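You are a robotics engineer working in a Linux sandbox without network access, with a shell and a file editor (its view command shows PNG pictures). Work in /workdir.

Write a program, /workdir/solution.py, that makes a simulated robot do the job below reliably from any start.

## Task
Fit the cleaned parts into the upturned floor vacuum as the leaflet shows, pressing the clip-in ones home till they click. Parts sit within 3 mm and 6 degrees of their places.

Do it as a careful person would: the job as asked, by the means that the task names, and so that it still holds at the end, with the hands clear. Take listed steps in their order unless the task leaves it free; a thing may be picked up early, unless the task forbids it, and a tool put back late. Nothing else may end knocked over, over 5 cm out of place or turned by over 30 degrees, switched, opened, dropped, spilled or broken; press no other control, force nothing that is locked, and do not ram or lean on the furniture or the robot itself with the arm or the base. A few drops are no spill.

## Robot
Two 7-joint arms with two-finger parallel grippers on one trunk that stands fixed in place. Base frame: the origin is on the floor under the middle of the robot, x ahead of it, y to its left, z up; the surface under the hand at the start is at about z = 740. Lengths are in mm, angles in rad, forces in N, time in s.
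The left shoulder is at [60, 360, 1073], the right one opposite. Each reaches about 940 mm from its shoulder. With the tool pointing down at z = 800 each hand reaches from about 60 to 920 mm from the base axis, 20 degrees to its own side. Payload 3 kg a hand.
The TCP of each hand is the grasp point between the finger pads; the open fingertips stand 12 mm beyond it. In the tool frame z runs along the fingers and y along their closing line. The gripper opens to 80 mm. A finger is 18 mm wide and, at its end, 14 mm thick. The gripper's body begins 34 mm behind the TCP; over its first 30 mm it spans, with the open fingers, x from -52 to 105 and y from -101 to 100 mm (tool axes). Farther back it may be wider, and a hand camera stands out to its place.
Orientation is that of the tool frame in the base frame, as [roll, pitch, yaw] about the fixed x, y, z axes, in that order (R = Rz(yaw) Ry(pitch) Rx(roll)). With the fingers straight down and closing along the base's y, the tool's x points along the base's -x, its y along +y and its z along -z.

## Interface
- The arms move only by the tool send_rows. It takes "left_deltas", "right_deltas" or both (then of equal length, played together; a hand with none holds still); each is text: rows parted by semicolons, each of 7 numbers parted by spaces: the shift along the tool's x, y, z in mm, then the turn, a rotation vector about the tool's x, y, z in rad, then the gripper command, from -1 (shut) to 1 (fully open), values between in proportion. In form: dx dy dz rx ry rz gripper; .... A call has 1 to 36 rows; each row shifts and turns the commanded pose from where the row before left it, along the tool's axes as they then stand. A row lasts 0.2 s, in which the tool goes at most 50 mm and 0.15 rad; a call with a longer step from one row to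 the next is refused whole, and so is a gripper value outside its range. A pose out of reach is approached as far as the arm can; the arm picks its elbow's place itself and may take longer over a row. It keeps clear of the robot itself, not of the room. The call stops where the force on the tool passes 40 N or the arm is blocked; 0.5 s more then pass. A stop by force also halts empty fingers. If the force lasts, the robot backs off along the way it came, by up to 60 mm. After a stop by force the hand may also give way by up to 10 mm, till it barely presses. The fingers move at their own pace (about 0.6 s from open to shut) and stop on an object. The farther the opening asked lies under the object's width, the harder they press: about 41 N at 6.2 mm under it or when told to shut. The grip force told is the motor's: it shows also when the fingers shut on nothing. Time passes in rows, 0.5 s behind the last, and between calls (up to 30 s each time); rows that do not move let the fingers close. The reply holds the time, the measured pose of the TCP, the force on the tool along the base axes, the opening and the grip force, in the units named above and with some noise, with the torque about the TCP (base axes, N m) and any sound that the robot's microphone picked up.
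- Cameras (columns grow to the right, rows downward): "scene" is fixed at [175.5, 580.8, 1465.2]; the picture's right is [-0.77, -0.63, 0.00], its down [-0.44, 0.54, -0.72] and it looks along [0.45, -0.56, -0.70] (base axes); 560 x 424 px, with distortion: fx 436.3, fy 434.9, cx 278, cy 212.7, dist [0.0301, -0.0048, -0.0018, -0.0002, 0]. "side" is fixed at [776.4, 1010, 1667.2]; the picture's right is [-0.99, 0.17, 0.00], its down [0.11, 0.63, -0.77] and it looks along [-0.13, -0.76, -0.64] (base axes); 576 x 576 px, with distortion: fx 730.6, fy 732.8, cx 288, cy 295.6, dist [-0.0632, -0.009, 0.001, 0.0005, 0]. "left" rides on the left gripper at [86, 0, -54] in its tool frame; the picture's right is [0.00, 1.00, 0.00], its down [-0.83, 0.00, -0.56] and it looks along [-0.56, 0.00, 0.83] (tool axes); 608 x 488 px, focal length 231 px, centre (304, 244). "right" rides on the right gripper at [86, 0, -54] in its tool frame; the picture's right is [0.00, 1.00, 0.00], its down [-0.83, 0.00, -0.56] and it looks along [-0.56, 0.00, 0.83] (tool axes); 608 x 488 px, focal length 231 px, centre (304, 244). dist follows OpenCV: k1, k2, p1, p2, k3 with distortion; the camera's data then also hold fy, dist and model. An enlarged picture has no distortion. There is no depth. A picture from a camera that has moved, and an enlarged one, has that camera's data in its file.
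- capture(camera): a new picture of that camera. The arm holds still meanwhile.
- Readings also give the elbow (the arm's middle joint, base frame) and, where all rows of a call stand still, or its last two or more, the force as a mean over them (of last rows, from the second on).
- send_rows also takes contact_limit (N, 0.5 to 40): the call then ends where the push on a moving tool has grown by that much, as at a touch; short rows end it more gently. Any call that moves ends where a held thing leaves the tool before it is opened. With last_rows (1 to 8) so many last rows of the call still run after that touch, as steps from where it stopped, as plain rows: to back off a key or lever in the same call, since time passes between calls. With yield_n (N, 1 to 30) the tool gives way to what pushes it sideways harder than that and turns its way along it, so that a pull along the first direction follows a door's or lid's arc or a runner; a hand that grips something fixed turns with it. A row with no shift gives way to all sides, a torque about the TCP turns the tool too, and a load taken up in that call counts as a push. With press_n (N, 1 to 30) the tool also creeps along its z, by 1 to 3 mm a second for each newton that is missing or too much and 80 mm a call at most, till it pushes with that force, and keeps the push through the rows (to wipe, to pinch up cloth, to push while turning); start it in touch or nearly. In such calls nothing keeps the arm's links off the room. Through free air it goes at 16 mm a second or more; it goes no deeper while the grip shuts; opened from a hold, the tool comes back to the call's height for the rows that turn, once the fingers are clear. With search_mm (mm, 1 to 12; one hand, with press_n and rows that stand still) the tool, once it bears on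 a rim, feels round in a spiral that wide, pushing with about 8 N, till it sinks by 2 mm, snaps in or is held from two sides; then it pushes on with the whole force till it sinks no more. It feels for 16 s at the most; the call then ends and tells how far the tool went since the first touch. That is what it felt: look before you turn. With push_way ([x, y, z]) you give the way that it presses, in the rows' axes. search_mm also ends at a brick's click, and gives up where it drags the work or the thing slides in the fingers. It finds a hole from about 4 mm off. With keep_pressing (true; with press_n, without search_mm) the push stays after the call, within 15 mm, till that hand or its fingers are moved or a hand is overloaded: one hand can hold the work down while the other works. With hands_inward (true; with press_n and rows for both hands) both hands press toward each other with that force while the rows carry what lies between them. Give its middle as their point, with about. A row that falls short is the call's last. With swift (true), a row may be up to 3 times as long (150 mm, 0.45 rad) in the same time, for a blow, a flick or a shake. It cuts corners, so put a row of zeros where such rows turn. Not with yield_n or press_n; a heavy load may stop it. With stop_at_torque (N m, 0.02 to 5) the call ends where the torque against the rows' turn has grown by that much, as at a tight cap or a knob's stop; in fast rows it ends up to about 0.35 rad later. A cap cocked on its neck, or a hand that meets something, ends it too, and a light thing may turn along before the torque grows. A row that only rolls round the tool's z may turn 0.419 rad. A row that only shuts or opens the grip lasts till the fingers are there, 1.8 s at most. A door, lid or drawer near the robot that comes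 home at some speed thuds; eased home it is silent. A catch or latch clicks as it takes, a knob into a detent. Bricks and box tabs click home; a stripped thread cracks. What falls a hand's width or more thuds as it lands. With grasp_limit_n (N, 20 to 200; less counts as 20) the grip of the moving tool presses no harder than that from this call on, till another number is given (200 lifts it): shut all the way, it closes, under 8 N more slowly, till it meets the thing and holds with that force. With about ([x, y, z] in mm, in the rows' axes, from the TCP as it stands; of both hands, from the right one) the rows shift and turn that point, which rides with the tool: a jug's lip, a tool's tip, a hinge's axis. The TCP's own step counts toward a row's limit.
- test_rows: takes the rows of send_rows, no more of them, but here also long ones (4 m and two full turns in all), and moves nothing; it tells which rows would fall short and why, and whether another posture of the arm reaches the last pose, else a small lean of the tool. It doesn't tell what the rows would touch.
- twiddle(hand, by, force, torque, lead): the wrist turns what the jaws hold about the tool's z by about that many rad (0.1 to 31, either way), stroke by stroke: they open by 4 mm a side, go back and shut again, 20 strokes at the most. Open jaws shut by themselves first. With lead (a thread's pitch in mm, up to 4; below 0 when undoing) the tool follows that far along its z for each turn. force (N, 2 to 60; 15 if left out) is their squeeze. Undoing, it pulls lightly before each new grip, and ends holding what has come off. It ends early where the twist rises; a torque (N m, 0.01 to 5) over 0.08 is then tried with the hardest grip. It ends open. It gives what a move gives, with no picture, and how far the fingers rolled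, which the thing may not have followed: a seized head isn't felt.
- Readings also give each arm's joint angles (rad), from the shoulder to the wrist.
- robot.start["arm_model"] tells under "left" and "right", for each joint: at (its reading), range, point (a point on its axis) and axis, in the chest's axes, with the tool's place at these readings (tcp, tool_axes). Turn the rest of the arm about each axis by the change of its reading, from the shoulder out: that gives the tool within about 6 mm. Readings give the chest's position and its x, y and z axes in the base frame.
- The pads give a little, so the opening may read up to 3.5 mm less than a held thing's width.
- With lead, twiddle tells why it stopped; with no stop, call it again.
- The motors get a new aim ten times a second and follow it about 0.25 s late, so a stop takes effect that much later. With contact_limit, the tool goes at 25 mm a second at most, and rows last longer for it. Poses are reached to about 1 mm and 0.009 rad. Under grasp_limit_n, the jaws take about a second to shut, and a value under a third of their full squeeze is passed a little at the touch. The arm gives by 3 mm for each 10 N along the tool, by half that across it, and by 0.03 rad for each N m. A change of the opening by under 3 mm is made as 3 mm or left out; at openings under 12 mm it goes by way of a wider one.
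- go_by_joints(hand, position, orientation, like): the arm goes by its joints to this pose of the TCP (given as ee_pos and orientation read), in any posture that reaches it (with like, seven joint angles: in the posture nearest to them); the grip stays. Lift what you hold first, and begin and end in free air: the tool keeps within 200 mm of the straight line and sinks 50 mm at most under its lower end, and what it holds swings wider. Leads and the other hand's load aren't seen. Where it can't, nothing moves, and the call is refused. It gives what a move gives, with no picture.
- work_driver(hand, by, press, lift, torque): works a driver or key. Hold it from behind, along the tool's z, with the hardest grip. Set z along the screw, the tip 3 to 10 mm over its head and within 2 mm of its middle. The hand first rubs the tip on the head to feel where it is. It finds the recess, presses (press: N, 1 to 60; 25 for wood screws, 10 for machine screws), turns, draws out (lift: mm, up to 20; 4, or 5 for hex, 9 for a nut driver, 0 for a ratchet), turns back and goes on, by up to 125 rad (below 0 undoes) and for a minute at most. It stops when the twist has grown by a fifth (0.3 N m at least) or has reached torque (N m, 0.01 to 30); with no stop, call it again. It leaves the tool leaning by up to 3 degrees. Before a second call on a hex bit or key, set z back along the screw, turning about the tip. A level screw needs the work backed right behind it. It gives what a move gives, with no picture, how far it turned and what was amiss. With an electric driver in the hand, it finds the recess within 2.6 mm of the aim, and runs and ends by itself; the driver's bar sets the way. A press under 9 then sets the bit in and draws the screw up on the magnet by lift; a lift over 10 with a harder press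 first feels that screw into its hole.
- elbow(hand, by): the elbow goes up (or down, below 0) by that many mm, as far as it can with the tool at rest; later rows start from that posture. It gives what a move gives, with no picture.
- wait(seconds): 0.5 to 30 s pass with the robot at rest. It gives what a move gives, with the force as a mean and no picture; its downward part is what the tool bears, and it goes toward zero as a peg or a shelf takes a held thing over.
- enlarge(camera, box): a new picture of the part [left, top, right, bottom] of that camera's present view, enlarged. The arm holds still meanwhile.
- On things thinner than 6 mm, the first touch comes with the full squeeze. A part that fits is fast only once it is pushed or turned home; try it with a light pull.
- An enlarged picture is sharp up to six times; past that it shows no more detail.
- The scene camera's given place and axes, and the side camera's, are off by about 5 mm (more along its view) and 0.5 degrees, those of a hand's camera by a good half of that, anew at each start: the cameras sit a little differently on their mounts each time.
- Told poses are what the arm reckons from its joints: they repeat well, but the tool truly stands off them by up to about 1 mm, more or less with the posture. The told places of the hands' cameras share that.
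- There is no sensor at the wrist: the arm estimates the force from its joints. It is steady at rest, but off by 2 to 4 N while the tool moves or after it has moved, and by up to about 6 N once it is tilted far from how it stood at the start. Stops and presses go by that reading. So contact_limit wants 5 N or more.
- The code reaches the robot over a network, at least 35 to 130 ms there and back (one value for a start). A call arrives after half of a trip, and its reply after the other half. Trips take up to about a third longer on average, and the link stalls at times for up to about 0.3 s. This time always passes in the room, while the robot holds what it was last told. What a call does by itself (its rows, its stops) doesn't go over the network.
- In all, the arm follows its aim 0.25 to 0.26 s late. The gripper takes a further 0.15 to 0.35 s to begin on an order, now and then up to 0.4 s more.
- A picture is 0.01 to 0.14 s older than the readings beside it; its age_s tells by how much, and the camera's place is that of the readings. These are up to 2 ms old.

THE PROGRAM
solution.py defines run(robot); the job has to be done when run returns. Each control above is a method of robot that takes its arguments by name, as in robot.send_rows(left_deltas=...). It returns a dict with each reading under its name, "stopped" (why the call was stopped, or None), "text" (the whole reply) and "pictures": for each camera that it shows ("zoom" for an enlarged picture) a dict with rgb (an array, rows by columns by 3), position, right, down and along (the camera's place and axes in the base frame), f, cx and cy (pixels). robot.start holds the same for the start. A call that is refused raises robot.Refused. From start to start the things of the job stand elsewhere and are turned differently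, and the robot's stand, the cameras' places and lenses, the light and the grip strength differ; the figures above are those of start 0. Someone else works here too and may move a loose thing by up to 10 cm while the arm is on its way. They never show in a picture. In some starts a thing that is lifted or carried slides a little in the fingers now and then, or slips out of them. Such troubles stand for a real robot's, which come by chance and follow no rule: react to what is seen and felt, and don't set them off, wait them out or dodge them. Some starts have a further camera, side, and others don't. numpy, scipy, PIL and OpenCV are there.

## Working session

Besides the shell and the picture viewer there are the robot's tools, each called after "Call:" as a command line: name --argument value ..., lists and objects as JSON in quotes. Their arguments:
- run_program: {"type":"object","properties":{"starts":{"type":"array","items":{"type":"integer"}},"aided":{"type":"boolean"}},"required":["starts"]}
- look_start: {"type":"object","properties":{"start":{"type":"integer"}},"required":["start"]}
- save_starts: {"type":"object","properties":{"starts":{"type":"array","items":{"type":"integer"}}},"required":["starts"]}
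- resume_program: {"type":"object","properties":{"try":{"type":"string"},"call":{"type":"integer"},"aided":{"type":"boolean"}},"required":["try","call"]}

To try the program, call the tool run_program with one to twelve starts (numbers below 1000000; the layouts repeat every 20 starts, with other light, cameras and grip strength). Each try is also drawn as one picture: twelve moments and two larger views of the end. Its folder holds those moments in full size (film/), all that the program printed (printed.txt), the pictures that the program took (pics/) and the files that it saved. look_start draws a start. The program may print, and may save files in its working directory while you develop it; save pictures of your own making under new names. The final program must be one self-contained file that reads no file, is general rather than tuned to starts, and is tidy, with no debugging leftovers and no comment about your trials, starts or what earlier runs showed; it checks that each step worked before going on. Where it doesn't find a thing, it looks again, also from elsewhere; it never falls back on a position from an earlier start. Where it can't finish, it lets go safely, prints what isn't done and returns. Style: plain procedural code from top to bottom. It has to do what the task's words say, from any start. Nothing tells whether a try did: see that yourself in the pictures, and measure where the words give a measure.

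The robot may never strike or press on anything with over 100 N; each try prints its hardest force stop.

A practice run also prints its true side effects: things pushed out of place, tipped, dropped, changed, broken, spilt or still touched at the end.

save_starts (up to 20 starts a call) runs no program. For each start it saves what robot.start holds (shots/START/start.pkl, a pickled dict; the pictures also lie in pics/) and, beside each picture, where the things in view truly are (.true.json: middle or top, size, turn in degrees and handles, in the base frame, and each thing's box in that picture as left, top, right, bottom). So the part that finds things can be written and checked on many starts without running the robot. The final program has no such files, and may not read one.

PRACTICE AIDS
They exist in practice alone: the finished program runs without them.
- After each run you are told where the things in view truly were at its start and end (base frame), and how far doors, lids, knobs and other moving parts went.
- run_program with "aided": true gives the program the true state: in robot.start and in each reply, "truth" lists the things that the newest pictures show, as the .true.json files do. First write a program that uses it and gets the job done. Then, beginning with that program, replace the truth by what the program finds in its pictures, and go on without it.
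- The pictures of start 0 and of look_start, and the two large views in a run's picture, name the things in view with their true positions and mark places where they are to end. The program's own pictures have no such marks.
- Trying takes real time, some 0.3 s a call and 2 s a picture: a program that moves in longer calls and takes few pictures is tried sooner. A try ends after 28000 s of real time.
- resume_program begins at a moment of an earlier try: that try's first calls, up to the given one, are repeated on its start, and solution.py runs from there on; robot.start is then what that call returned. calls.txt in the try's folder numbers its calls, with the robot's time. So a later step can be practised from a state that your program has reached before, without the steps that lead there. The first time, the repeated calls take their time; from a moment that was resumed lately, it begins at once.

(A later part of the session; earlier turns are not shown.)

Call:
run_program --starts '[111,112,114,115,116,117,119,158]'

```text
start 111: the program ran to its end; ended at 1316 s after 1030 calls; force stops 2, the hardest at 40 N; side effects: none; picture: runs/022_start111/film.png
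truly, at the start (base frame, mm): floor vacuum chassis middle [477.0, 59.0, 773.0], turned 89.0 degrees; bristle roller middle [313.0, 331.0, 754.0], turned 75.0 degrees; rubber roller middle [287.0, 107.0, 754.0], turned 88.0 degrees; battery pack middle [286.0, -178.0, 750.0], turned 60.0 degrees; dust cup middle [370.0, -203.0, 762.0], turned -93.0 degrees; pleated filter middle [346.0, -327.0, 757.0], turned -121.0 degrees; brush guard middle [519.0, 343.0, 746.0], turned -84.0 degrees; wheel unit middle [407.0, 375.0, 755.0], turned 23.0 degrees; wheel unit middle [661.0, 355.0, 755.0], turned -153.0 degrees; battery cover middle [549.0, -285.0, 747.0], turned -110.0 degrees; ball caster middle [681.0, -342.0, 752.0], turned 2.0 degrees; corner brush middle [609.0, -164.0, 748.0], turned -62.0 degrees; corner brush middle [687.0, -274.0, 748.0], turned -3.0 degrees; dust cup lid middle [499.0, -153.0, 746.0], turned -91.0 degrees; caster stand middle [449.0, -305.0, 749.0], turned -90.0 degrees; red label bottle middle [529.0, -450.0, 800.0], turned -90.0 degrees
truly, at the end (base frame, mm): floor vacuum chassis middle [477.0, 59.0, 773.0], turned 89.0 degrees; bristle roller middle [486.0, 59.0, 785.0], turned 89.0 degrees; rubber roller middle [454.0, 60.0, 785.0], turned 89.0 degrees; battery pack middle [542.0, 59.0, 784.0], turned 89.0 degrees; dust cup middle [393.0, 60.0, 784.0], turned 89.0 degrees; pleated filter middle [393.0, 95.0, 783.0], turned -91.0 degrees; brush guard middle [469.0, 59.0, 801.0], turned -91.0 degrees; wheel unit middle [471.0, 163.0, 794.0], turned 89.0 degrees; wheel unit middle [468.0, -44.0, 794.0], turned 89.0 degrees; battery cover middle [541.0, 58.0, 802.0], turned -91.0 degrees; ball caster middle [592.0, 58.0, 813.0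], turned 54.0 degrees; corner brush middle [609.0, -164.0, 748.0], turned -62.0 degrees; corner brush middle [687.0, -274.0, 748.0], turned -3.0 degrees; dust cup lid middle [393.0, 60.0, 809.0], turned 89.0 degrees; green label bottle middle [444.0, -530.0, 800.0], turned -90.0 degrees; trigger head middle [427.0, -445.0, 772.0], turned 0.0 degrees
Not fitted: caster, brush, brush
calls 1030 t 1316 real 1396 surveys 3 {'=====': 21, 'pick failed': 1, 'felt': 2, 'NO PLAN': 2, 'NOT HOME': 1, 'DRAG': 4, 'again': 5, 'MISSING': 2, 'out of reach': 48}

start 112: the program ran to its end; ended at 1104 s after 771 calls; force stops 0; side effects: none; picture: runs/022_start112/film.png
truly, at the start (base frame, mm): floor vacuum chassis middle [489.0, 40.0, 773.0], turned -90.0 degrees; bristle roller middle [309.0, 17.0, 754.0], turned -100.0 degrees; rubber roller middle [525.0, 275.0, 754.0], turned -33.0 degrees; battery pack middle [536.0, -152.0, 750.0], turned -94.0 degrees; dust cup middle [343.0, -187.0, 762.0], turned -126.0 degrees; pleated filter middle [460.0, -377.0, 757.0], turned 175.0 degrees; brush guard middle [494.0, 424.0, 746.0], turned -175.0 degrees; wheel unit middle [351.0, 293.0, 755.0], turned -37.0 degrees; wheel unit middle [669.0, 314.0, 755.0], turned 154.0 degrees; battery cover middle [531.0, -295.0, 747.0], turned -87.0 degrees; ball caster middle [359.0, -310.0, 752.0], turned 29.0 degrees; corner brush middle [618.0, -172.0, 748.0], turned -60.0 degrees; corner brush middle [657.0, -303.0, 748.0], turned -45.0 degrees; dust cup lid middle [451.0, -189.0, 746.0], turned -99.0 degrees; caster stand middle [449.0, -305.0, 749.0], turned -90.0 degrees; red label bottle middle [529.0, -450.0, 800.0], turned -90.0 degrees
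truly, at the end (base frame, mm): floor vacuum chassis middle [535.0, 77.0, 773.0], turned -93.0 degrees; bristle roller middle [527.0, 78.0, 785.0], turned -93.0 degrees; rubber roller middle [560.0, 75.0, 785.0], turned -93.0 degrees; battery pack middle [472.0, 80.0, 784.0], turned -93.0 degrees; dust cup middle [620.0, 72.0, 784.0], turned -93.0 degrees; pleated filter middle [618.0, 36.0, 783.0], turned 87.0 degrees; brush guard middle [543.0, 76.0, 801.0], turned 87.0 degrees; wheel unit middle [549.0, 180.0, 794.0], turned -93.0 degrees; wheel unit middle [538.0, -27.0, 794.0], turned -93.0 degrees; battery cover middle [471.0, 80.0, 802.0], turned -93.0 degrees; ball caster middle [423.0, 83.0, 803.0], turned -167.0 degrees; corner brush middle [453.0, -9.0, 806.0], turned -93.0 degrees; corner brush middle [469.0, 166.0, 806.0], turned 26.0 degrees; dust cup lid middle [620.0, 72.0, 809.0], turned -93.0 degrees; green label bottle middle [444.0, -530.0, 800.0], turned -90.0 degrees; trigger head middle [427.0, -445.0, 772.0], turned 0.0 degrees
All parts are fitted.
calls 771 t 1104 real 1239 surveys 2 {'=====': 21, 'LOST': 2, 'felt': 4, 'SLID': 2, 'DRAG': 1, 'again': 5, 'thud': 1}

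start 114: the program ran to its end; ended at 894 s after 640 calls; force stops 1, the hardest at 40 N; side effects: none; picture: runs/022_start114/film.png
truly, at the start (base frame, mm): floor vacuum chassis middle [511.0, 19.0, 773.0], turned -88.0 degrees; bristle roller middle [382.0, 268.0, 754.0], turned -125.0 degrees; rubber roller middle [676.0, 289.0, 754.0], turned 177.0 degrees; battery pack middle [342.0, -284.0, 750.0], turned -154.0 degrees; dust cup middle [308.0, -100.0, 762.0], turned -101.0 degrees; pleated filter middle [475.0, -429.0, 757.0], turned -57.0 degrees; brush guard middle [523.0, 270.0, 746.0], turned -98.0 degrees; wheel unit middle [730.0, 373.0, 755.0], turned 45.0 degrees; wheel unit middle [629.0, 220.0, 755.0], turned 88.0 degrees; battery cover middle [529.0, -335.0, 747.0], turned -90.0 degrees; ball caster middle [536.0, -408.0, 752.0], turned 107.0 degrees; corner brush middle [625.0, -210.0, 748.0], turned -140.0 degrees; corner brush middle [710.0, -337.0, 748.0], turned 94.0 degrees; dust cup lid middle [453.0, -201.0, 746.0], turned -104.0 degrees; red label bottle middle [529.0, -500.0, 800.0], turned -90.0 degrees; caster stand middle [449.0, -355.0, 749.0], turned -90.0 degrees
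truly, at the end (base frame, mm): floor vacuum chassis middle [508.0, 19.0, 773.0], turned -88.0 degrees; bristle roller middle [500.0, 19.0, 785.0], turned 92.0 degrees; rubber roller middle [533.0, 20.0, 785.0], turned -88.0 degrees; battery pack middle [444.0, 16.0, 784.0], turned -89.0 degrees; dust cup middle [593.0, 22.0, 784.0], turned -88.0 degrees; pleated filter middle [594.0, -13.0, 783.0], turned 93.0 degrees; brush guard middle [516.0, 19.0, 801.0], turned -88.0 degrees; wheel unit middle [520.0, -85.0, 794.0], turned -88.0 degrees; wheel unit middle [513.0, 123.0, 794.0], turned -88.0 degrees; battery cover middle [444.0, 17.0, 802.0], turned -88.0 degrees; ball caster middle [395.0, 15.0, 803.0], turned -97.0 degrees; corner brush middle [433.0, -74.0, 806.0], turned -88.0 degrees; dust cup lid middle [593.0, 22.0, 809.0], turned -88.0 degrees; green label bottle middle [444.0, -580.0, 800.0], turned -90.0 degrees; trigger head middle [427.0, -495.0, 772.0], turned 0.0 degrees; red label bottle middle [529.0, -500.0, 800.0], turned -90.0 degrees
All parts are fitted.
calls 640 t 894 real 1037 surveys 1 {'=====': 17, 'felt': 2, 'DRAG': 1, 'again': 1, 'out of reach': 4}

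start 115: the program ran to its end; ended at 988 s after 683 calls; force stops 0; side effects: none; picture: runs/022_start115/film.png
truly, at the start (base frame, mm): floor vacuum chassis middle [477.0, -51.0, 773.0], turned -91.0 degrees; bristle roller middle [294.0, 26.0, 754.0], turned -83.0 degrees; rubber roller middle [441.0, 244.0, 754.0], turned -95.0 degrees; battery pack middle [521.0, -282.0, 750.0], turned -86.0 degrees; dust cup middle [347.0, -434.0, 762.0], turned -105.0 degrees; pleated filter middle [344.0, -259.0, 757.0], turned -68.0 degrees; brush guard middle [550.0, 246.0, 746.0], turned -77.0 degrees; wheel unit middle [656.0, 125.0, 755.0], turned 0.0 degrees; wheel unit middle [348.0, 172.0, 755.0], turned 53.0 degrees; battery cover middle [517.0, -403.0, 747.0], turned -98.0 degrees; ball caster middle [299.0, -183.0, 752.0], turned 56.0 degrees; corner brush middle [620.0, -251.0, 748.0], turned -65.0 degrees; corner brush middle [766.0, -367.0, 748.0], turned -17.0 degrees; dust cup lid middle [428.0, -276.0, 746.0], turned -95.0 degrees; caster stand middle [449.0, -405.0, 749.0], turned -90.0 degrees; trigger head middle [427.0, -545.0, 772.0], turned 0.0 degrees
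truly, at the end (base frame, mm): floor vacuum chassis middle [477.0, -51.0, 773.0], turned -91.0 degrees; bristle roller middle [469.0, -50.0, 785.0], turned -91.0 degrees; rubber roller middle [502.0, -50.0, 785.0], turned -91.0 degrees; battery pack middle [413.0, -50.0, 784.0], turned -90.0 degrees; dust cup middle [562.0, -52.0, 784.0], turned -91.0 degrees; pleated filter middle [562.0, -88.0, 783.0], turned 89.0 degrees; brush guard middle [485.0, -51.0, 801.0], turned -91.0 degrees; wheel unit middle [484.0, -155.0, 794.0], turned -91.0 degrees; wheel unit middle [486.0, 53.0, 794.0], turned -91.0 degrees; battery cover middle [413.0, -50.0, 802.0], turned -91.0 degrees; ball caster middle [364.0, -49.0, 803.0], turned 169.0 degrees; corner brush middle [407.0, 36.0, 806.0], turned 29.0 degrees; corner brush middle [405.0, -127.0, 806.0], turned 31.0 degrees; dust cup lid middle [562.0, -52.0, 809.0], turned -91.0 degrees; trigger head middle [427.0, -545.0, 772.0], turned 0.0 degrees; green label bottle middle [444.0, -630.0, 800.0], turned -90.0 degrees
All parts are fitted.
calls 683 t 988 real 1081 surveys 1 {'=====': 19, 'LOST': 1, 'pick failed': 1, 'felt': 2, 'SLID': 3, 'again': 3}

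start 116: the program ran to its end; ended at 87 s after 80 calls; force stops 0; side effects: none; picture: runs/022_start116/film.png
truly, at the start (base frame, mm): floor vacuum chassis middle [535.0, 63.0, 773.0], turned -8.0 degrees; bristle roller middle [442.0, 309.0, 754.0], turned 89.0 degrees; rubber roller middle [532.0, 314.0, 754.0], turned -77.0 degrees; battery pack middle [682.0, -168.0, 750.0], turned -158.0 degrees; dust cup middle [469.0, -176.0, 762.0], turned -90.0 degrees; pleated filter middle [400.0, -294.0, 757.0], turned 90.0 degrees; brush guard middle [632.0, 336.0, 746.0], turned -91.0 degrees; wheel unit middle [713.0, 321.0, 770.0], turned -8.0 degrees; wheel unit middle [878.0, 299.0, 755.0], turned -43.0 degrees; battery cover middle [611.0, -314.0, 747.0], turned 89.0 degrees; ball caster middle [718.0, -263.0, 752.0], turned -165.0 degrees; corner brush middle [379.0, -213.0, 748.0], turned 112.0 degrees; corner brush middle [794.0, -346.0, 748.0], turned -25.0 degrees; dust cup lid middle [594.0, -169.0, 746.0], turned -83.0 degrees; red label bottle middle [629.0, -450.0, 800.0], turned -90.0 degrees; caster stand middle [549.0, -305.0, 749.0], turned -90.0 degrees
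truly, at the end (base frame, mm): floor vacuum chassis middle [535.0, 63.0, 773.0], turned -8.0 degrees; bristle roller middle [442.0, 309.0, 754.0], turned 89.0 degrees; rubber roller middle [532.0, 314.0, 754.0], turned -77.0 degrees; battery pack middle [682.0, -168.0, 750.0], turned -158.0 degrees; dust cup middle [469.0, -176.0, 762.0], turned -90.0 degrees; pleated filter middle [400.0, -294.0, 757.0], turned 90.0 degrees; brush guard middle [632.0, 336.0, 746.0], turned -91.0 degrees; wheel unit middle [713.0, 321.0, 770.0], turned -8.0 degrees; wheel unit middle [878.0, 299.0, 755.0], turned -43.0 degrees; battery cover middle [611.0, -314.0, 747.0], turned 89.0 degrees; ball caster middle [718.0, -263.0, 752.0], turned -165.0 degrees; corner brush middle [379.0, -213.0, 748.0], turned 112.0 degrees; corner brush middle [794.0, -346.0, 748.0], turned -25.0 degrees; dust cup lid middle [594.0, -169.0, 746.0], turned -83.0 degrees; green label bottle middle [544.0, -530.0, 800.0], turned -90.0 degrees; trigger head middle [527.0, -445.0, 772.0], turned 0.0 degrees
Not fitted: battery, cover, rubber roller, bristle roller, guard, cup, filter, lid, wheel, wheel, caster, brush, brush
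calls 80 t 87 real 81 surveys 2 {'NO PLAN': 2}

start 117: the program ran to its end; ended at 1001 s after 681 calls; force stops 1, the hardest at 40 N; side effects: none; picture: runs/022_start117/film.png
truly, at the start (base frame, mm): floor vacuum chassis middle [687.0, 24.0, 773.0], turned -88.0 degrees; bristle roller middle [499.0, 265.0, 754.0], turned 81.0 degrees; rubber roller middle [568.0, 272.0, 754.0], turned 95.0 degrees; battery pack middle [674.0, -374.0, 751.0], turned 0.0 degrees; dust cup middle [476.0, -172.0, 762.0], turned -125.0 degrees; pleated filter middle [479.0, -362.0, 757.0], turned -138.0 degrees; brush guard middle [695.0, 291.0, 746.0], turned -78.0 degrees; wheel unit middle [820.0, 342.0, 755.0], turned 57.0 degrees; wheel unit middle [705.0, 446.0, 755.0], turned -71.0 degrees; battery cover middle [721.0, -306.0, 747.0], turned -1.0 degrees; ball caster middle [486.0, -41.0, 752.0], turned 144.0 degrees; corner brush middle [678.0, -187.0, 748.0], turned 103.0 degrees; corner brush middle [892.0, -268.0, 748.0], turned -26.0 degrees; dust cup lid middle [585.0, -195.0, 746.0], turned -87.0 degrees; trigger head middle [577.0, -445.0, 772.0], turned 0.0 degrees; caster stand middle [599.0, -305.0, 749.0], turned -90.0 degrees
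truly, at the end (base frame, mm): floor vacuum chassis middle [687.0, 24.0, 773.0], turned -88.0 degrees; bristle roller middle [679.0, 23.0, 785.0], turned 92.0 degrees; rubber roller middle [711.0, 24.0, 785.0], turned 92.0 degrees; battery pack middle [623.0, 22.0, 784.0], turned 91.0 degrees; dust cup middle [772.0, 27.0, 784.0], turned -88.0 degrees; pleated filter middle [774.0, -9.0, 783.0], turned 91.0 degrees; brush guard middle [695.0, 24.0, 801.0], turned -88.0 degrees; wheel unit middle [691.0, 128.0, 794.0], turned -88.0 degrees; wheel unit middle [698.0, -80.0, 794.0], turned -88.0 degrees; battery cover middle [623.0, 22.0, 802.0], turned 92.0 degrees; ball caster middle [574.0, 20.0, 803.0], turned -98.0 degrees; corner brush middle [618.0, -56.0, 806.0], turned 32.0 degrees; corner brush middle [613.0, 107.0, 806.0], turned 29.0 degrees; dust cup lid middle [772.0, 27.0, 809.0], turned -88.0 degrees; green label bottle middle [594.0, -530.0, 800.0], turned -90.0 degrees; trigger head middle [577.0, -445.0, 772.0], turned 0.0 degrees
All parts are fitted.
calls 681 t 1001 real 1108 surveys 1 {'=====': 18, 'pick failed': 1, 'felt': 2, 'SLID': 3, 'again': 2}

start 119: the program ran to its end; ended at 920 s after 595 calls; force stops 0; side effects: none; picture: runs/022_start119/film.png
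truly, at the start (base frame, mm): floor vacuum chassis middle [585.0, 142.0, 773.0], turned -86.0 degrees; bristle roller middle [422.0, 395.0, 754.0], turned -90.0 degrees; rubber roller middle [487.0, 433.0, 754.0], turned -75.0 degrees; battery pack middle [373.0, 46.0, 750.0], turned 19.0 degrees; dust cup middle [425.0, -96.0, 762.0], turned -81.0 degrees; pleated filter middle [379.0, -228.0, 757.0], turned 2.0 degrees; brush guard middle [658.0, 475.0, 746.0], turned -6.0 degrees; wheel unit middle [608.0, 361.0, 755.0], turned -65.0 degrees; wheel unit middle [350.0, 335.0, 755.0], turned -86.0 degrees; battery cover middle [578.0, -228.0, 747.0], turned -73.0 degrees; ball caster middle [336.0, -149.0, 752.0], turned -101.0 degrees; corner brush middle [796.0, -138.0, 748.0], turned -119.0 degrees; corner brush middle [772.0, -259.0, 748.0], turned 117.0 degrees; dust cup lid middle [574.0, -95.0, 746.0], turned -80.0 degrees; caster stand middle [499.0, -205.0, 749.0], turned -90.0 degrees; red label bottle middle [579.0, -350.0, 800.0], turned -90.0 degrees
truly, at the end (base frame, mm): floor vacuum chassis middle [582.0, 147.0, 773.0], turned -84.0 degrees; bristle roller middle [575.0, 145.0, 785.0], turned 96.0 degrees; rubber roller middle [607.0, 150.0, 785.0], turned -83.0 degrees; battery pack middle [520.0, 140.0, 784.0], turned 96.0 degrees; dust cup middle [667.0, 155.0, 784.0], turned -84.0 degrees; pleated filter middle [671.0, 121.0, 783.0], turned 96.0 degrees; brush guard middle [590.0, 148.0, 801.0], turned -84.0 degrees; wheel unit middle [579.0, 251.0, 794.0], turned -84.0 degrees; wheel unit middle [602.0, 44.0, 794.0], turned -84.0 degrees; battery cover middle [519.0, 140.0, 802.0], turned 96.0 degrees; ball caster middle [470.0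, 134.0, 803.0], turned 110.0 degrees; corner brush middle [496.0, 211.0, 806.0], turned -86.0 degrees; corner brush middle [507.0, 60.0, 806.0], turned 154.0 degrees; dust cup lid middle [667.0, 155.0, 809.0], turned -84.0 degrees; green label bottle middle [494.0, -430.0, 800.0], turned -90.0 degrees; dip tube middle [658.0, -595.0, 811.0], turned -90.0 degrees
All parts are fitted.
calls 595 t 920 real 1071 surveys 1 {'=====': 16, 'felt': 4, 'again': 2}

start 158: the program ran to its end; ended at 1095 s after 828 calls; force stops 1, the hardest at 40 N; side effects: none; picture: runs/022_start158/film.png
truly, at the start (base frame, mm): floor vacuum chassis middle [589.0, 140.0, 773.0], turned -90.0 degrees; bristle roller middle [407.0, 375.0, 754.0], turned -94.0 degrees; rubber roller middle [494.0, 391.0, 754.0], turned -103.0 degrees; battery pack middle [627.0, -274.0, 751.0], turned 131.0 degrees; dust cup middle [408.0, -38.0, 762.0], turned -88.0 degrees; pleated filter middle [528.0, -138.0, 757.0], turned -27.0 degrees; brush guard middle [623.0, 385.0, 746.0], turned -95.0 degrees; wheel unit middle [737.0, 458.0, 755.0], turned 103.0 degrees; wheel unit middle [759.0, 156.0, 755.0], turned -2.0 degrees; battery cover middle [630.0, -167.0, 747.0], turned 5.0 degrees; ball caster middle [479.0, -44.0, 752.0], turned -175.0 degrees; corner brush middle [715.0, -73.0, 748.0], turned -79.0 degrees; corner brush middle [861.0, -170.0, 748.0], turned 138.0 degrees; dust cup lid middle [447.0, -218.0, 746.0], turned 97.0 degrees; red label bottle middle [629.0, -350.0, 800.0], turned -90.0 degrees; caster stand middle [549.0, -205.0, 749.0], turned -90.0 degrees
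truly, at the end (base frame, mm): floor vacuum chassis middle [586.0, 141.0, 773.0], turned -89.0 degrees; bristle roller middle [578.0, 142.0, 785.0], turned -89.0 degrees; rubber roller middle [611.0, 142.0, 785.0], turned 91.0 degrees; battery pack middle [522.0, 141.0, 784.0], turned 90.0 degrees; dust cup middle [671.0, 142.0, 784.0], turned -89.0 degrees; pleated filter middle [671.0, 107.0, 783.0], turned 91.0 degrees; brush guard middle [594.0, 141.0, 801.0], turned 91.0 degrees; wheel unit middle [595.0, 37.0, 794.0], turned -89.0 degrees; wheel unit middle [593.0, 245.0, 794.0], turned 91.0 degrees; battery cover middle [522.0, 141.0, 802.0], turned -89.0 degrees; ball caster middle [473.0, 140.0, 803.0], turned 98.0 degrees; corner brush middle [509.0, 50.0, 806.0], turned -90.0 degrees; corner brush middle [507.0, 214.0, 806.0], turned -90.0 degrees; dust cup lid middle [671.0, 142.0, 809.0], turned -89.0 degrees; green label bottle middle [544.0, -430.0, 800.0], turned -90.0 degrees
All parts are fitted.
calls 828 t 1095 real 1182 surveys 1 {'=====': 24, 'LOST': 1, 'pick failed': 2, 'felt': 1, 'DRAG': 2, 'again': 5, 'out of reach': 2}
```

```bash
cd /workdir && ls && ls src dev && wc -l src/*.py
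```

```text
dev
pics
runs
shots
solution.py
src
start0
tmp
dev:
base.py
build.py
colstat.py
drop.py
ed.py
fit0.py
fit_ch.py
fit_parts.py
hooks.py
lg.py
mont.py
rec_survey.py
rect.py
rv.py
s.sh
s1.py
s2.py
s3.py
s4.py
sim.py
simv.py
tp.py
truth_survey.py
x1.py
x2.py
x3.py

src:
a_head.py
b_vision.py
c_find.py
d_move.py
e_plan.py
f_job.py
  121 src/a_head.py
  266 src/b_vision.py
  335 src/c_find.py
  130 src/d_move.py
  294 src/e_plan.py
  557 src/f_job.py
 1703 total
```

```bash
cd /workdir && cat src/a_head.py src/b_vision.py
```

```text
"""Fits the loose parts into the upturned floor vacuum in the order of its leaflet.

Lengths are in mm and angles in degrees. Poses are 4 x 4 matrices. A part's own frame has its
origin under its middle and lies parallel to the chassis' frame once the part is fitted.
"""
import cv2
import numpy as np
from scipy.ndimage import gaussian_filter1d
from scipy.spatial import ConvexHull
from scipy.spatial.transform import Rotation


# ---------------------------------------------------------------- poses and shapes

def shift(x=0.0, y=0.0, z=0.0):
    pose = np.eye(4)
    pose[:3, 3] = x, y, z
    return pose


def turn(axis, degrees):
    i, j = {"x": (1, 2), "y": (2, 0), "z": (0, 1)}[axis]
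    pose = np.eye(4)
    pose[i, i] = pose[j, j] = np.cos(np.radians(degrees))
    pose[j, i] = np.sin(np.radians(degrees))
    pose[i, j] = -pose[j, i]
    return pose


def nudge(step):
    """The pose for a shift (mm) and a rotation vector (degrees)."""
    pose = shift(*step[:3])
    pose[:3, :3] = Rotation.from_rotvec(np.radians(step[3:])).as_matrix()
    return pose


def apply(pose, points):
    return np.asarray(points, float) @ pose[:3, :3].T + pose[:3, 3]


def inverse(pose):
    return np.linalg.inv(pose)


def angle_between(a, b):
    return np.degrees(np.arccos(np.clip((np.trace(a[:3, :3].T @ b[:3, :3]) - 1) / 2, -1, 1)))


def block(x, y, length, width, bottom, top, rounding=0.0):
    """The corners of a box with rounded edges."""
    octant = [[1, 0, 0], [0, 1, 0], [0, 0, 1], [.71, .71, 0], [.71, 0, .71], [0, .71, .71], [.58, .58, .58]]
    half = np.array([length, width, top - bottom]) / 2
    corner = half - rounding + rounding * np.array(octant if rounding else octant[:1])
    signs = [(a, b, c) for a in (-1, 1) for b in (-1, 1) for c in (-1, 1)]
    return np.vstack([corner * s for s in signs]) + [x, y, (bottom + top) / 2]


def lathe(*profile, sides=36):
    """The corners of a body of revolution about z, from (radius, z) pairs."""
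    around = np.linspace(0, 2 * np.pi, sides, endpoint=False)
    return np.vstack([np.c_[r * np.cos(around), r * np.sin(around), np.full(sides, z)] for r, z in profile])


def axle(radius, length, height):
    return apply(shift(z=height) @ turn("y", 90), lathe((radius, -length / 2), (radius, length / 2)))


def roller_shape(colour, *fins):
    return [("black", block(x, 0, 7, 28, 0, 28, 2)) for x in (-69.5, 69.5)] + [*fins, (colour, axle(10.5, 132, 14))]


def brush_shape():
    tuft = np.array([(r, s * w, z) for r, w in ((22, 1.6), (40, 4)) for s in (-1, 1) for z in (9.3, 10.7)])
    pieces = [("yellow", lathe((12, 0), (12, 13.5), (9, 16)))]
    for arm in (turn("z", a) for a in (0, 120, 240)):
        pieces += [("yellow", apply(arm, block(16.5, 0, 11, 4, 8.5, 11.5))), ("black", apply(arm, tuft))]
    return pieces


SHAPES = {
    "battery": [("blue", block(0, 0, 72, 30, 0, 21, 1.6))],
    "cover": [("black", block(0, 0, 86, 50, 0, 4, 1)), ("black", block(0, 0, 36, 12, 2, 14, 2))],
    "rubber roller": roller_shape("green", ("green", block(0, 0, 126, 20, 4, 24, 1))),
    "bristle roller": roller_shape("red"),
    "guard": [("orange", block(0, y, 166, 10, 0, 12, 1.5)) for y in (-36, 36)]
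    + [("orange", block(x, 0, 18, 66, 4.5, 12, 1.5)) for x in (-74, 74)]
    + [("orange", block(x, 0, 2.2, 66, 9, 11.2, 0.6)) for x in (-28, 28)],
    "cup": [("teal", block(0, 0, 118, 50, 0, 44, 0.8))],
    "filter": [("white", block(0, 0, 39, 42, 0, 35, 2))],
    "lid": [("teal", block(0, 0, 118, 50, 4.6, 12.8, 1.6)), ("teal", block(0, 0, 111, 43, 0, 5))],
    "wheel": [("black", block(0, 0, 30, 76, 0, 34, 2)), ("black", axle(28.6, 15, 32)),
              ("white", axle(17, 17, 32))],
    "brush": brush_shape(),
    "caster": [("white", lathe((11, 13), (12, 14), (12, 25), (11, 26))), ("steel", lathe((4, 0), (5, 1), (5, 13))),
               ("black", lathe((8.9, 26), (7.8, 30.3), (4.5, 33.7), (0.1, 34.9)))],
}

CHASSIS_RADIUS, DECK_HEIGHT = 135, 58
# The hollows in the deck: middle, length, width, and the heights of rim and floor.
POCKETS = [(-104, 8, 31.4, 77.4, 0, -34), (104, 8, 31.4, 77.4, 0, -34), (0, 85, 119.8, 51.8, 0, -35.5),
           (0, 8, 167.7, 83.7, 0, -3), (0, 8, 148, 62, -3, -27), (0, -64, 87.7, 51.7, 0, -3), (0, -64, 73.8, 31.9, -3, -24.5)]

# The leaflet's order: the part, where it sits in the chassis or the cup, and how many turns of it look alike.
STEPS = [("battery", "chassis", (0, -64, -24.5), 2),
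         ("cover", "chassis", (0, -64, -3), 2),
         ("rubber roller", "chassis", (0, 24.25, -27), 2),
         ("bristle roller", "chassis", (0, -8.25, -27), 2),
         ("guard", "chassis", (0, 8, -3), 2),
         ("cup", "chassis", (0, 85, -35.5), 1),
         ("filter", "cup", (35.8, 0, 2.4), 2),
         ("lid", "cup", (0, 0, 39.2), 1),
         ("wheel", "chassis", (-104, 8, -34), 2),
         ("wheel", "chassis", (104, 8, -34), 2),
         ("caster", "chassis", (0, -113, -13), 24),
         ("brush", "chassis", (-82, -78, 0), 3),
         ("brush", "chassis", (82, -78, 0), 3)]

HANDS = ("left", "right")
DOWN = turn("y", 180)
CAMERA_ON_TOOL = shift(86, 0, -54) @ turn("y", -34.22) @ turn("z", 90)
S = {}


# ---------------------------------------------------------------- pictures

HUES = {"blue": (138, 20, 0.5), "teal": (179, 16, 0.25), "green": (214, 17, 0.5), "yellow": (279, 22, 0.5),
        "orange": (326, 18, 0.45), "red": (357, 15, 0.45)}
MAT_CHROMA = np.array([-0.24, 0.20])


def ramp(value, low, high):
    return np.clip((value - low) / (high - low), 0, 1)


def log_colour(rgb):
    """Chroma (log red/green, log blue/green) and log brightness."""
    log = np.log(cv2.GaussianBlur(rgb, (0, 0), 0.8) + 4)
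    return log[..., [0, 2]] - log[..., 1:2], log.mean(axis=2)


def colour_maps(chroma, light):
    """How surely each pixel has each colour; light is the log brightness over the mat's."""
    strength = np.linalg.norm(chroma, axis=2)
    hue = np.degrees(np.arctan2(chroma[..., 1], chroma[..., 0]))
    maps = {name: ramp(strength, least - 0.1, least + 0.1) * ramp(abs((hue - mid + 180) % 360 - 180), span + 5, span - 5)
            for name, (mid, span, least) in HUES.items()}
    plain = ramp(strength, 0.22, 0.12)
    maps["black"] = np.maximum(plain * ramp(light, 0.05, -0.3), ramp(strength, 0.5, 0.3) * ramp(light, -1.2, -1.7))
    maps["white"] = plain * ramp(light, -0.5, 0.1) * ramp(chroma[..., 1], -0.125, -0.055)
    maps["steel"] = plain
    maps["mat"] = ramp(np.linalg.norm(chroma - MAT_CHROMA, axis=2), 0.18, 0.1)
    return {name: image.astype(np.float32) for name, image in maps.items()}


def make_view(picture, hand, gap):
    """A picture with its colours sorted out; the mat in it sets the white balance and the brightness."""
    rgb = picture["rgb"].astype(np.float32)
    chroma, light = log_colour(rgb)
    cast, level = S["balance"].get(hand, (np.zeros(2), 4.45))
    mat = np.linalg.norm(chroma - cast - MAT_CHROMA, axis=2) < 0.12
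    if mat.mean() > 0.08:
        if hand not in S["balance"]:
            cast = np.median(chroma[mat], axis=0) - MAT_CHROMA
        level = np.percentile(light[mat], 60)
        S["balance"][hand] = cast, level
    told = shift(*picture["position"])
    told[:3, :3] = Rotation.from_matrix(np.c_[picture["right"], picture["down"], picture["along"]]).as_matrix()
    tool = S["offset"][hand] @ told @ inverse(CAMERA_ON_TOOL) @ shift(z=S["longer"][hand])
    view = {"rgb": rgb, "chroma": chroma - cast, "light": light - level, "colours": colour_maps(chroma - cast, light - level),
            "hand": hand, "tool": tool, "told": told, "f": picture["f"], "centre": np.array([picture["cx"], picture["cy"]]) - 0.5}
    view["open"] = cv2.erode(1 - silhouette(view, hand_pieces(tool, gap)), np.ones((7, 7)), borderValue=0)
    return view


def camera_of(view):
    return S["offset"][view["hand"]] @ view["told"] @ S["mount"][view["hand"]]


def project(view, points, camera=None):
    seen = apply(inverse(camera_of(view) if camera is None else camera), points)
    return seen[..., :2] / np.maximum(seen[..., 2:], 5) * view["f"] + view["centre"]


def pixels_per_mm(view, point):
    return view["f"] / max(apply(inverse(camera_of(view)), point)[2], 20)


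def sample(image, pixels, outside=0):
    pixels = pixels.astype(np.float32)
    return cv2.remap(image, pixels[..., 0], pixels[..., 1], cv2.INTER_LINEAR, borderValue=outside)


def fill(image, pixels, value):
    hull = cv2.convexHull(np.round(np.clip(pixels, -5000, 5000) * 8).astype(np.int32))
    cv2.fillConvexPoly(image, hull, value, shift=3)


def silhouette(view, pieces):
    mask = np.zeros(view["rgb"].shape[:2], np.uint8)
    for piece in pieces:
        fill(mask, project(view, piece), 1)
    return mask


def hand_pieces(tool, gap):
    pieces = [block(0, 0, 46, 210, -100, -33)]
    for side in (-1, 1):
        pieces += [block(0, side * (gap / 2 + 7), 20, 15, -11, 12),
                   np.vstack([block(0, side * (gap / 2 + 9), 21, 14, -11, -10),
                              block(0, side * (gap / 2 + 17), 24, 21, -38, -25)])]
    return [apply(tool, piece) for piece in pieces]


def open_pixels(view, hiding=()):
    """1 where neither the hand itself nor one of the given convex pieces covers the picture."""
    return view["open"] & cv2.erode(1 - silhouette(view, hiding), np.ones((5, 5))) if len(hiding) else view["open"]


def under_deck(view, points):
    """Whether the chassis' deck hides each point from the camera."""
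    eye, points = (apply(inverse(S["chassis"]), p) for p in (camera_of(view)[:3, 3], points))
    x, y, _ = np.moveaxis(eye + (points - eye) * (eye[2] + 2) / np.maximum(eye[2] - points[..., 2:], 1), -1, 0)
    hidden = (points[..., 2] < -3) & (np.hypot(x, y) < CHASSIS_RADIUS)
    for middle_x, middle_y, length, width, _, floor in POCKETS:
        hidden &= (abs(x - middle_x) > length / 2) | (abs(y - middle_y) > width / 2) | (floor > -10)
    return hidden


def pieces_at(kind, pose):
    return [apply(pose, corners) for _, corners in SHAPES[kind]]


# ---------------------------------------------------------------- fitting outlines to edges

def part_outline(view, kind, pose):
    """Points on a part's silhouette (in its own frame), their outward normals in the picture and their colours."""
    shape = SHAPES[kind]
    drawn = [project(view, corners).astype(np.float32) for corners in pieces_at(kind, pose)]
    spacing = max(3.0, 1.2 * pixels_per_mm(view, pose[:3, 3]))
    points, normals, colours = [], [], []
    for index, ((colour, corners), pixels) in enumerate(zip(shape, drawn)):
        a = cv2.convexHull(pixels, returnPoints=False)[:, 0]
        b = np.roll(a, -1)
        lengths = np.linalg.norm(pixels[b] - pixels[a], axis=1) + 1e-6
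        ends = np.cumsum(lengths)
        run = np.arange(spacing / 2, ends[-1], max(spacing, ends[-1] / 400))
        i = np.searchsorted(ends, run)
        rest = ((ends[i] - run) / lengths[i])[:, None]
        way = (pixels[b[i]] - pixels[a[i]]) / lengths[i, None]
        normal = np.c_[way[:, 1], -way[:, 0]]
        normal *= np.sign(np.sum((pixels[a[i]] - pixels.mean(axis=0)) * normal, axis=1))[:, None]
        spot = corners[a[i]] * rest + corners[b[i]] * (1 - rest)
        free = np.ones(view["rgb"].shape[:2], np.uint8)
        for other in drawn[:index] + drawn[index + 1:]:
            fill(free, other, 0)
        at = project(view, apply(pose, spot))
        if len(at):
            keep = (sample(free, np.stack([at, at + 3 * normal])).min(axis=0) > 0) & ~under_deck(view, apply(pose, spot))
            points += list(spot[keep])
            normals += list(normal[keep])
            colours += [colour] * int(np.sum(keep))
    return np.reshape(points, (-1, 3)), np.reshape(normals, (-1, 2)), np.array(colours)


def chassis_edges():
    """Points on the deck's rim and on its pockets' edges, with the way off the deck at each."""
    around = np.radians(np.arange(0, 360, 2.5))
    radial = np.c_[np.cos(around), np.sin(around), 0 * around]
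    points, ways = [radial * CHASSIS_RADIUS, radial[::9] * 5.6 + [0, -113, 0]], [radial, -radial[::9]]
    for x, y, length, width, z, _ in POCKETS:
        for side in (-1, 1):
            for across, reach, span in (([1, 0, 0], length, width), ([0, 1, 0], width, length)):
                along = np.outer(np.arange(3 - span / 2, span / 2 - 2, 4), [across[1], across[0], 0])
                points.append([x, y, z] + side * reach / 2 * np.array(across) + along)
                ways.append(np.tile(-side * np.array(across), (len(along), 1)))
    points, ways = np.vstack(points), np.vstack(ways)
    notch = (abs(points[:, 0]) < 17) & (abs(abs(points[:, 1] + 64) - 16) < 1)
    return points[~notch], ways[~notch]


def chassis_outline(view, pose):
    points, ways = chassis_edges()
    at = project(view, apply(pose, points))
    along = project(view, apply(pose, points + 0.1 * np.cross(ways, [0, 0, 1]))) - at
    normals = np.c_[along[:, 1], -along[:, 0]] / (np.linalg.norm(along, axis=1)[:, None] + 1e-9)
    normals *= np.sign(np.sum((project(view, apply(pose, points + 0.1 * ways)) - at) * normals, axis=1))[:, None]
    return points, normals, np.full(len(points), "deck")


def find_edges(view, pixels, normals, colours, reach, band):
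    """Along each normal, the offset (px) of the edge where the point's colour ends, and how clear it is."""
    steps = np.arange(-reach - band - 2, reach + band + 2.1, 0.5)
    line = pixels[:, None] + steps[:, None] * normals[:, None]
    sideways = np.c_[-normals[:, 1], normals[:, 0]][:, None]
    profile = sum(sample(view["rgb"], line + k * sideways) for k in (-1.5, 0, 1.5)) / 3
    slope = 2 * gaussian_filter1d(profile, 1.6, axis=1, order=1) / np.sqrt(profile.mean(axis=2, keepdims=True) + 20)
    if colours[0] == "deck":
        steep, fits = -slope.mean(axis=2), 1.0
    else:
        member = np.zeros(line.shape[:2], np.float32)
        for colour in set(colours):
            member[colours == colour] = sample(view["colours"][colour], line[colours == colour])
        member = gaussian_filter1d(member, band, axis=1)
        fits = np.clip(np.roll(member, int(2 * band), axis=1) - np.roll(member, -int(2 * band), axis=1), 0, 1)
        fits += np.where(np.isin(colours, ("white", "steel")), 0.4, 0.15)[:, None]
        steep = np.linalg.norm(slope, axis=2) / np.sqrt(3)
    peak = (steep >= np.roll(steep, 1, axis=1)) & (steep > np.roll(steep, -1, axis=1)) & (abs(steps) <= reach)
    clear = peak * np.clip(steep, 0, None) / (abs(steep) + 0.6) * fits
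    rows = np.arange(len(pixels))
    best = np.clip(np.argmax(clear * np.exp(-(steps / reach) ** 2), axis=1), 1, len(steps) - 2)
    before, top, after = (steep[rows, best + k] for k in (-1, 0, 1))
    between = np.clip((before - after) / np.minimum(before - 2 * top + after, -1e-6), -1, 1) / 4
    return steps[best] + between, clear[rows, best]


def outline_of(kind):
    return chassis_outline if kind == "chassis" else lambda view, pose: part_outline(view, kind, pose)


def traced_outline(view, kind, pose):
    """A held part's outline just as this view shows it, in the tool's frame, for later views to be compared with."""
    points, normals, colours = part_outline(view, kind, pose)
    points, camera = apply(pose, points), camera_of(view)
    pixels, scale = project(view, points), pixels_per_mm(view, points.mean(axis=0))
    offsets, clear = find_edges(view, pixels, normals, colours, max(2.0, 1.5 * scale), max(1.5, 0.6 * scale))
    points += (offsets * apply(inverse(camera), points)[:, 2] / view["f"])[:, None] * (normals @ camera[:3, :2].T)
    keep = (clear > 0.2) & (sample(view["open"], pixels[None])[0] > 0)
    return apply(inverse(view["tool"]), points[keep]), normals[keep], colours[keep]


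def fit_outline(views, outline, place, slack, reaches, hiding=()):
    """Finds the numbers q for which a thing's outline best lies on the edges in the views.

    place(q, view) gives the thing's pose and the camera's; slack says how far each number may stray from 0.
    Returns q, the share of the outline that has found an edge, and that share in the direction of q where it is least."""
    slack = np.r_[slack, 0.3]  # the last number lets the outline grow or shrink a little
    q = np.zeros(len(slack))
    masks = [open_pixels(view, hiding) for view in views]
    for reach in reaches:
        marks = []
        for view, mask in zip(views, masks):
            pose, camera = place(q[:-1], view)
            points, normals, colours = outline(view, pose)
            if len(points) < 12:
                continue
            pixels = project(view, apply(pose, points), camera)
            seen = sample(mask, pixels[None])[0] > 0
            if seen.sum() < 12:
                continue
            scale = pixels_per_mm(view, apply(pose, points[seen]).mean(axis=0))
            offsets, clear = find_edges(view, pixels[seen], normals[seen], colours[seen],
                                        max(2.0, reach * scale), max(1.5, 0.6 * scale))
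            marks.append((view, points[seen], normals[seen], pixels[seen] + offsets[:, None] * normals[seen], scale, clear))
        if not marks:
            return q[:-1], 0.0, 0.0

        def misses(numbers):
            rows = []
            for view, points, normals, edge, scale, _ in marks:
                pose, camera = place(numbers[:-1], view)
                rows.append(np.sum((project(view, apply(pose, points), camera) - edge) * normals, axis=1) / scale)
            return np.concatenate(rows) + numbers[-1]

        clear = np.concatenate([mark[5] for mark in marks])
        grain = np.concatenate([np.full(len(mark[5]), 1 / mark[4]) for mark in marks])
        spread = np.maximum(reach / 4, 0.35 * grain)
        for _ in range(4):
            miss = misses(q)
            jacobian = np.stack([(misses(q + 0.01 * unit) - miss) / 0.01 for unit in np.eye(len(q))], axis=1)
            weight = clear / (1 + (miss / spread) ** 2) / (spread + 0.3) ** 2 / 4
            normal = jacobian.T @ (weight[:, None] * jacobian) + np.diag(slack ** -2)
            q = q - np.linalg.solve(normal, jacobian.T @ (weight * miss) + q / slack ** 2)
    found = (abs(misses(q)) < 0.5 + 0.6 * grain) & (clear > 0.15)
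    got, wanted = (rows.T @ rows + np.diag(4 * slack ** -2) for rows in (jacobian[found], jacobian))
    S['grown'] = q[-1]  #DEV
    return q[:-1], float(found.mean()), float(np.linalg.eigvals(np.linalg.solve(wanted, got)).real.min())


def fit_pose(views, kind, pose, slack, reaches, hiding=()):
    """Refines a pose; slack is for shifts along and turns about the base's axes through the thing's middle."""
    middle = pose[:3, 3] if kind == "chassis" else np.vstack(pieces_at(kind, pose)).mean(axis=0)

    def moved(q):
        return shift(*middle) @ nudge(q) @ shift(*-middle) @ pose

    q, *supports = fit_outline(views, outline_of(kind), lambda q, view: (moved(q), camera_of(view)), slack, reaches, hiding)
    return moved(q), *supports
```

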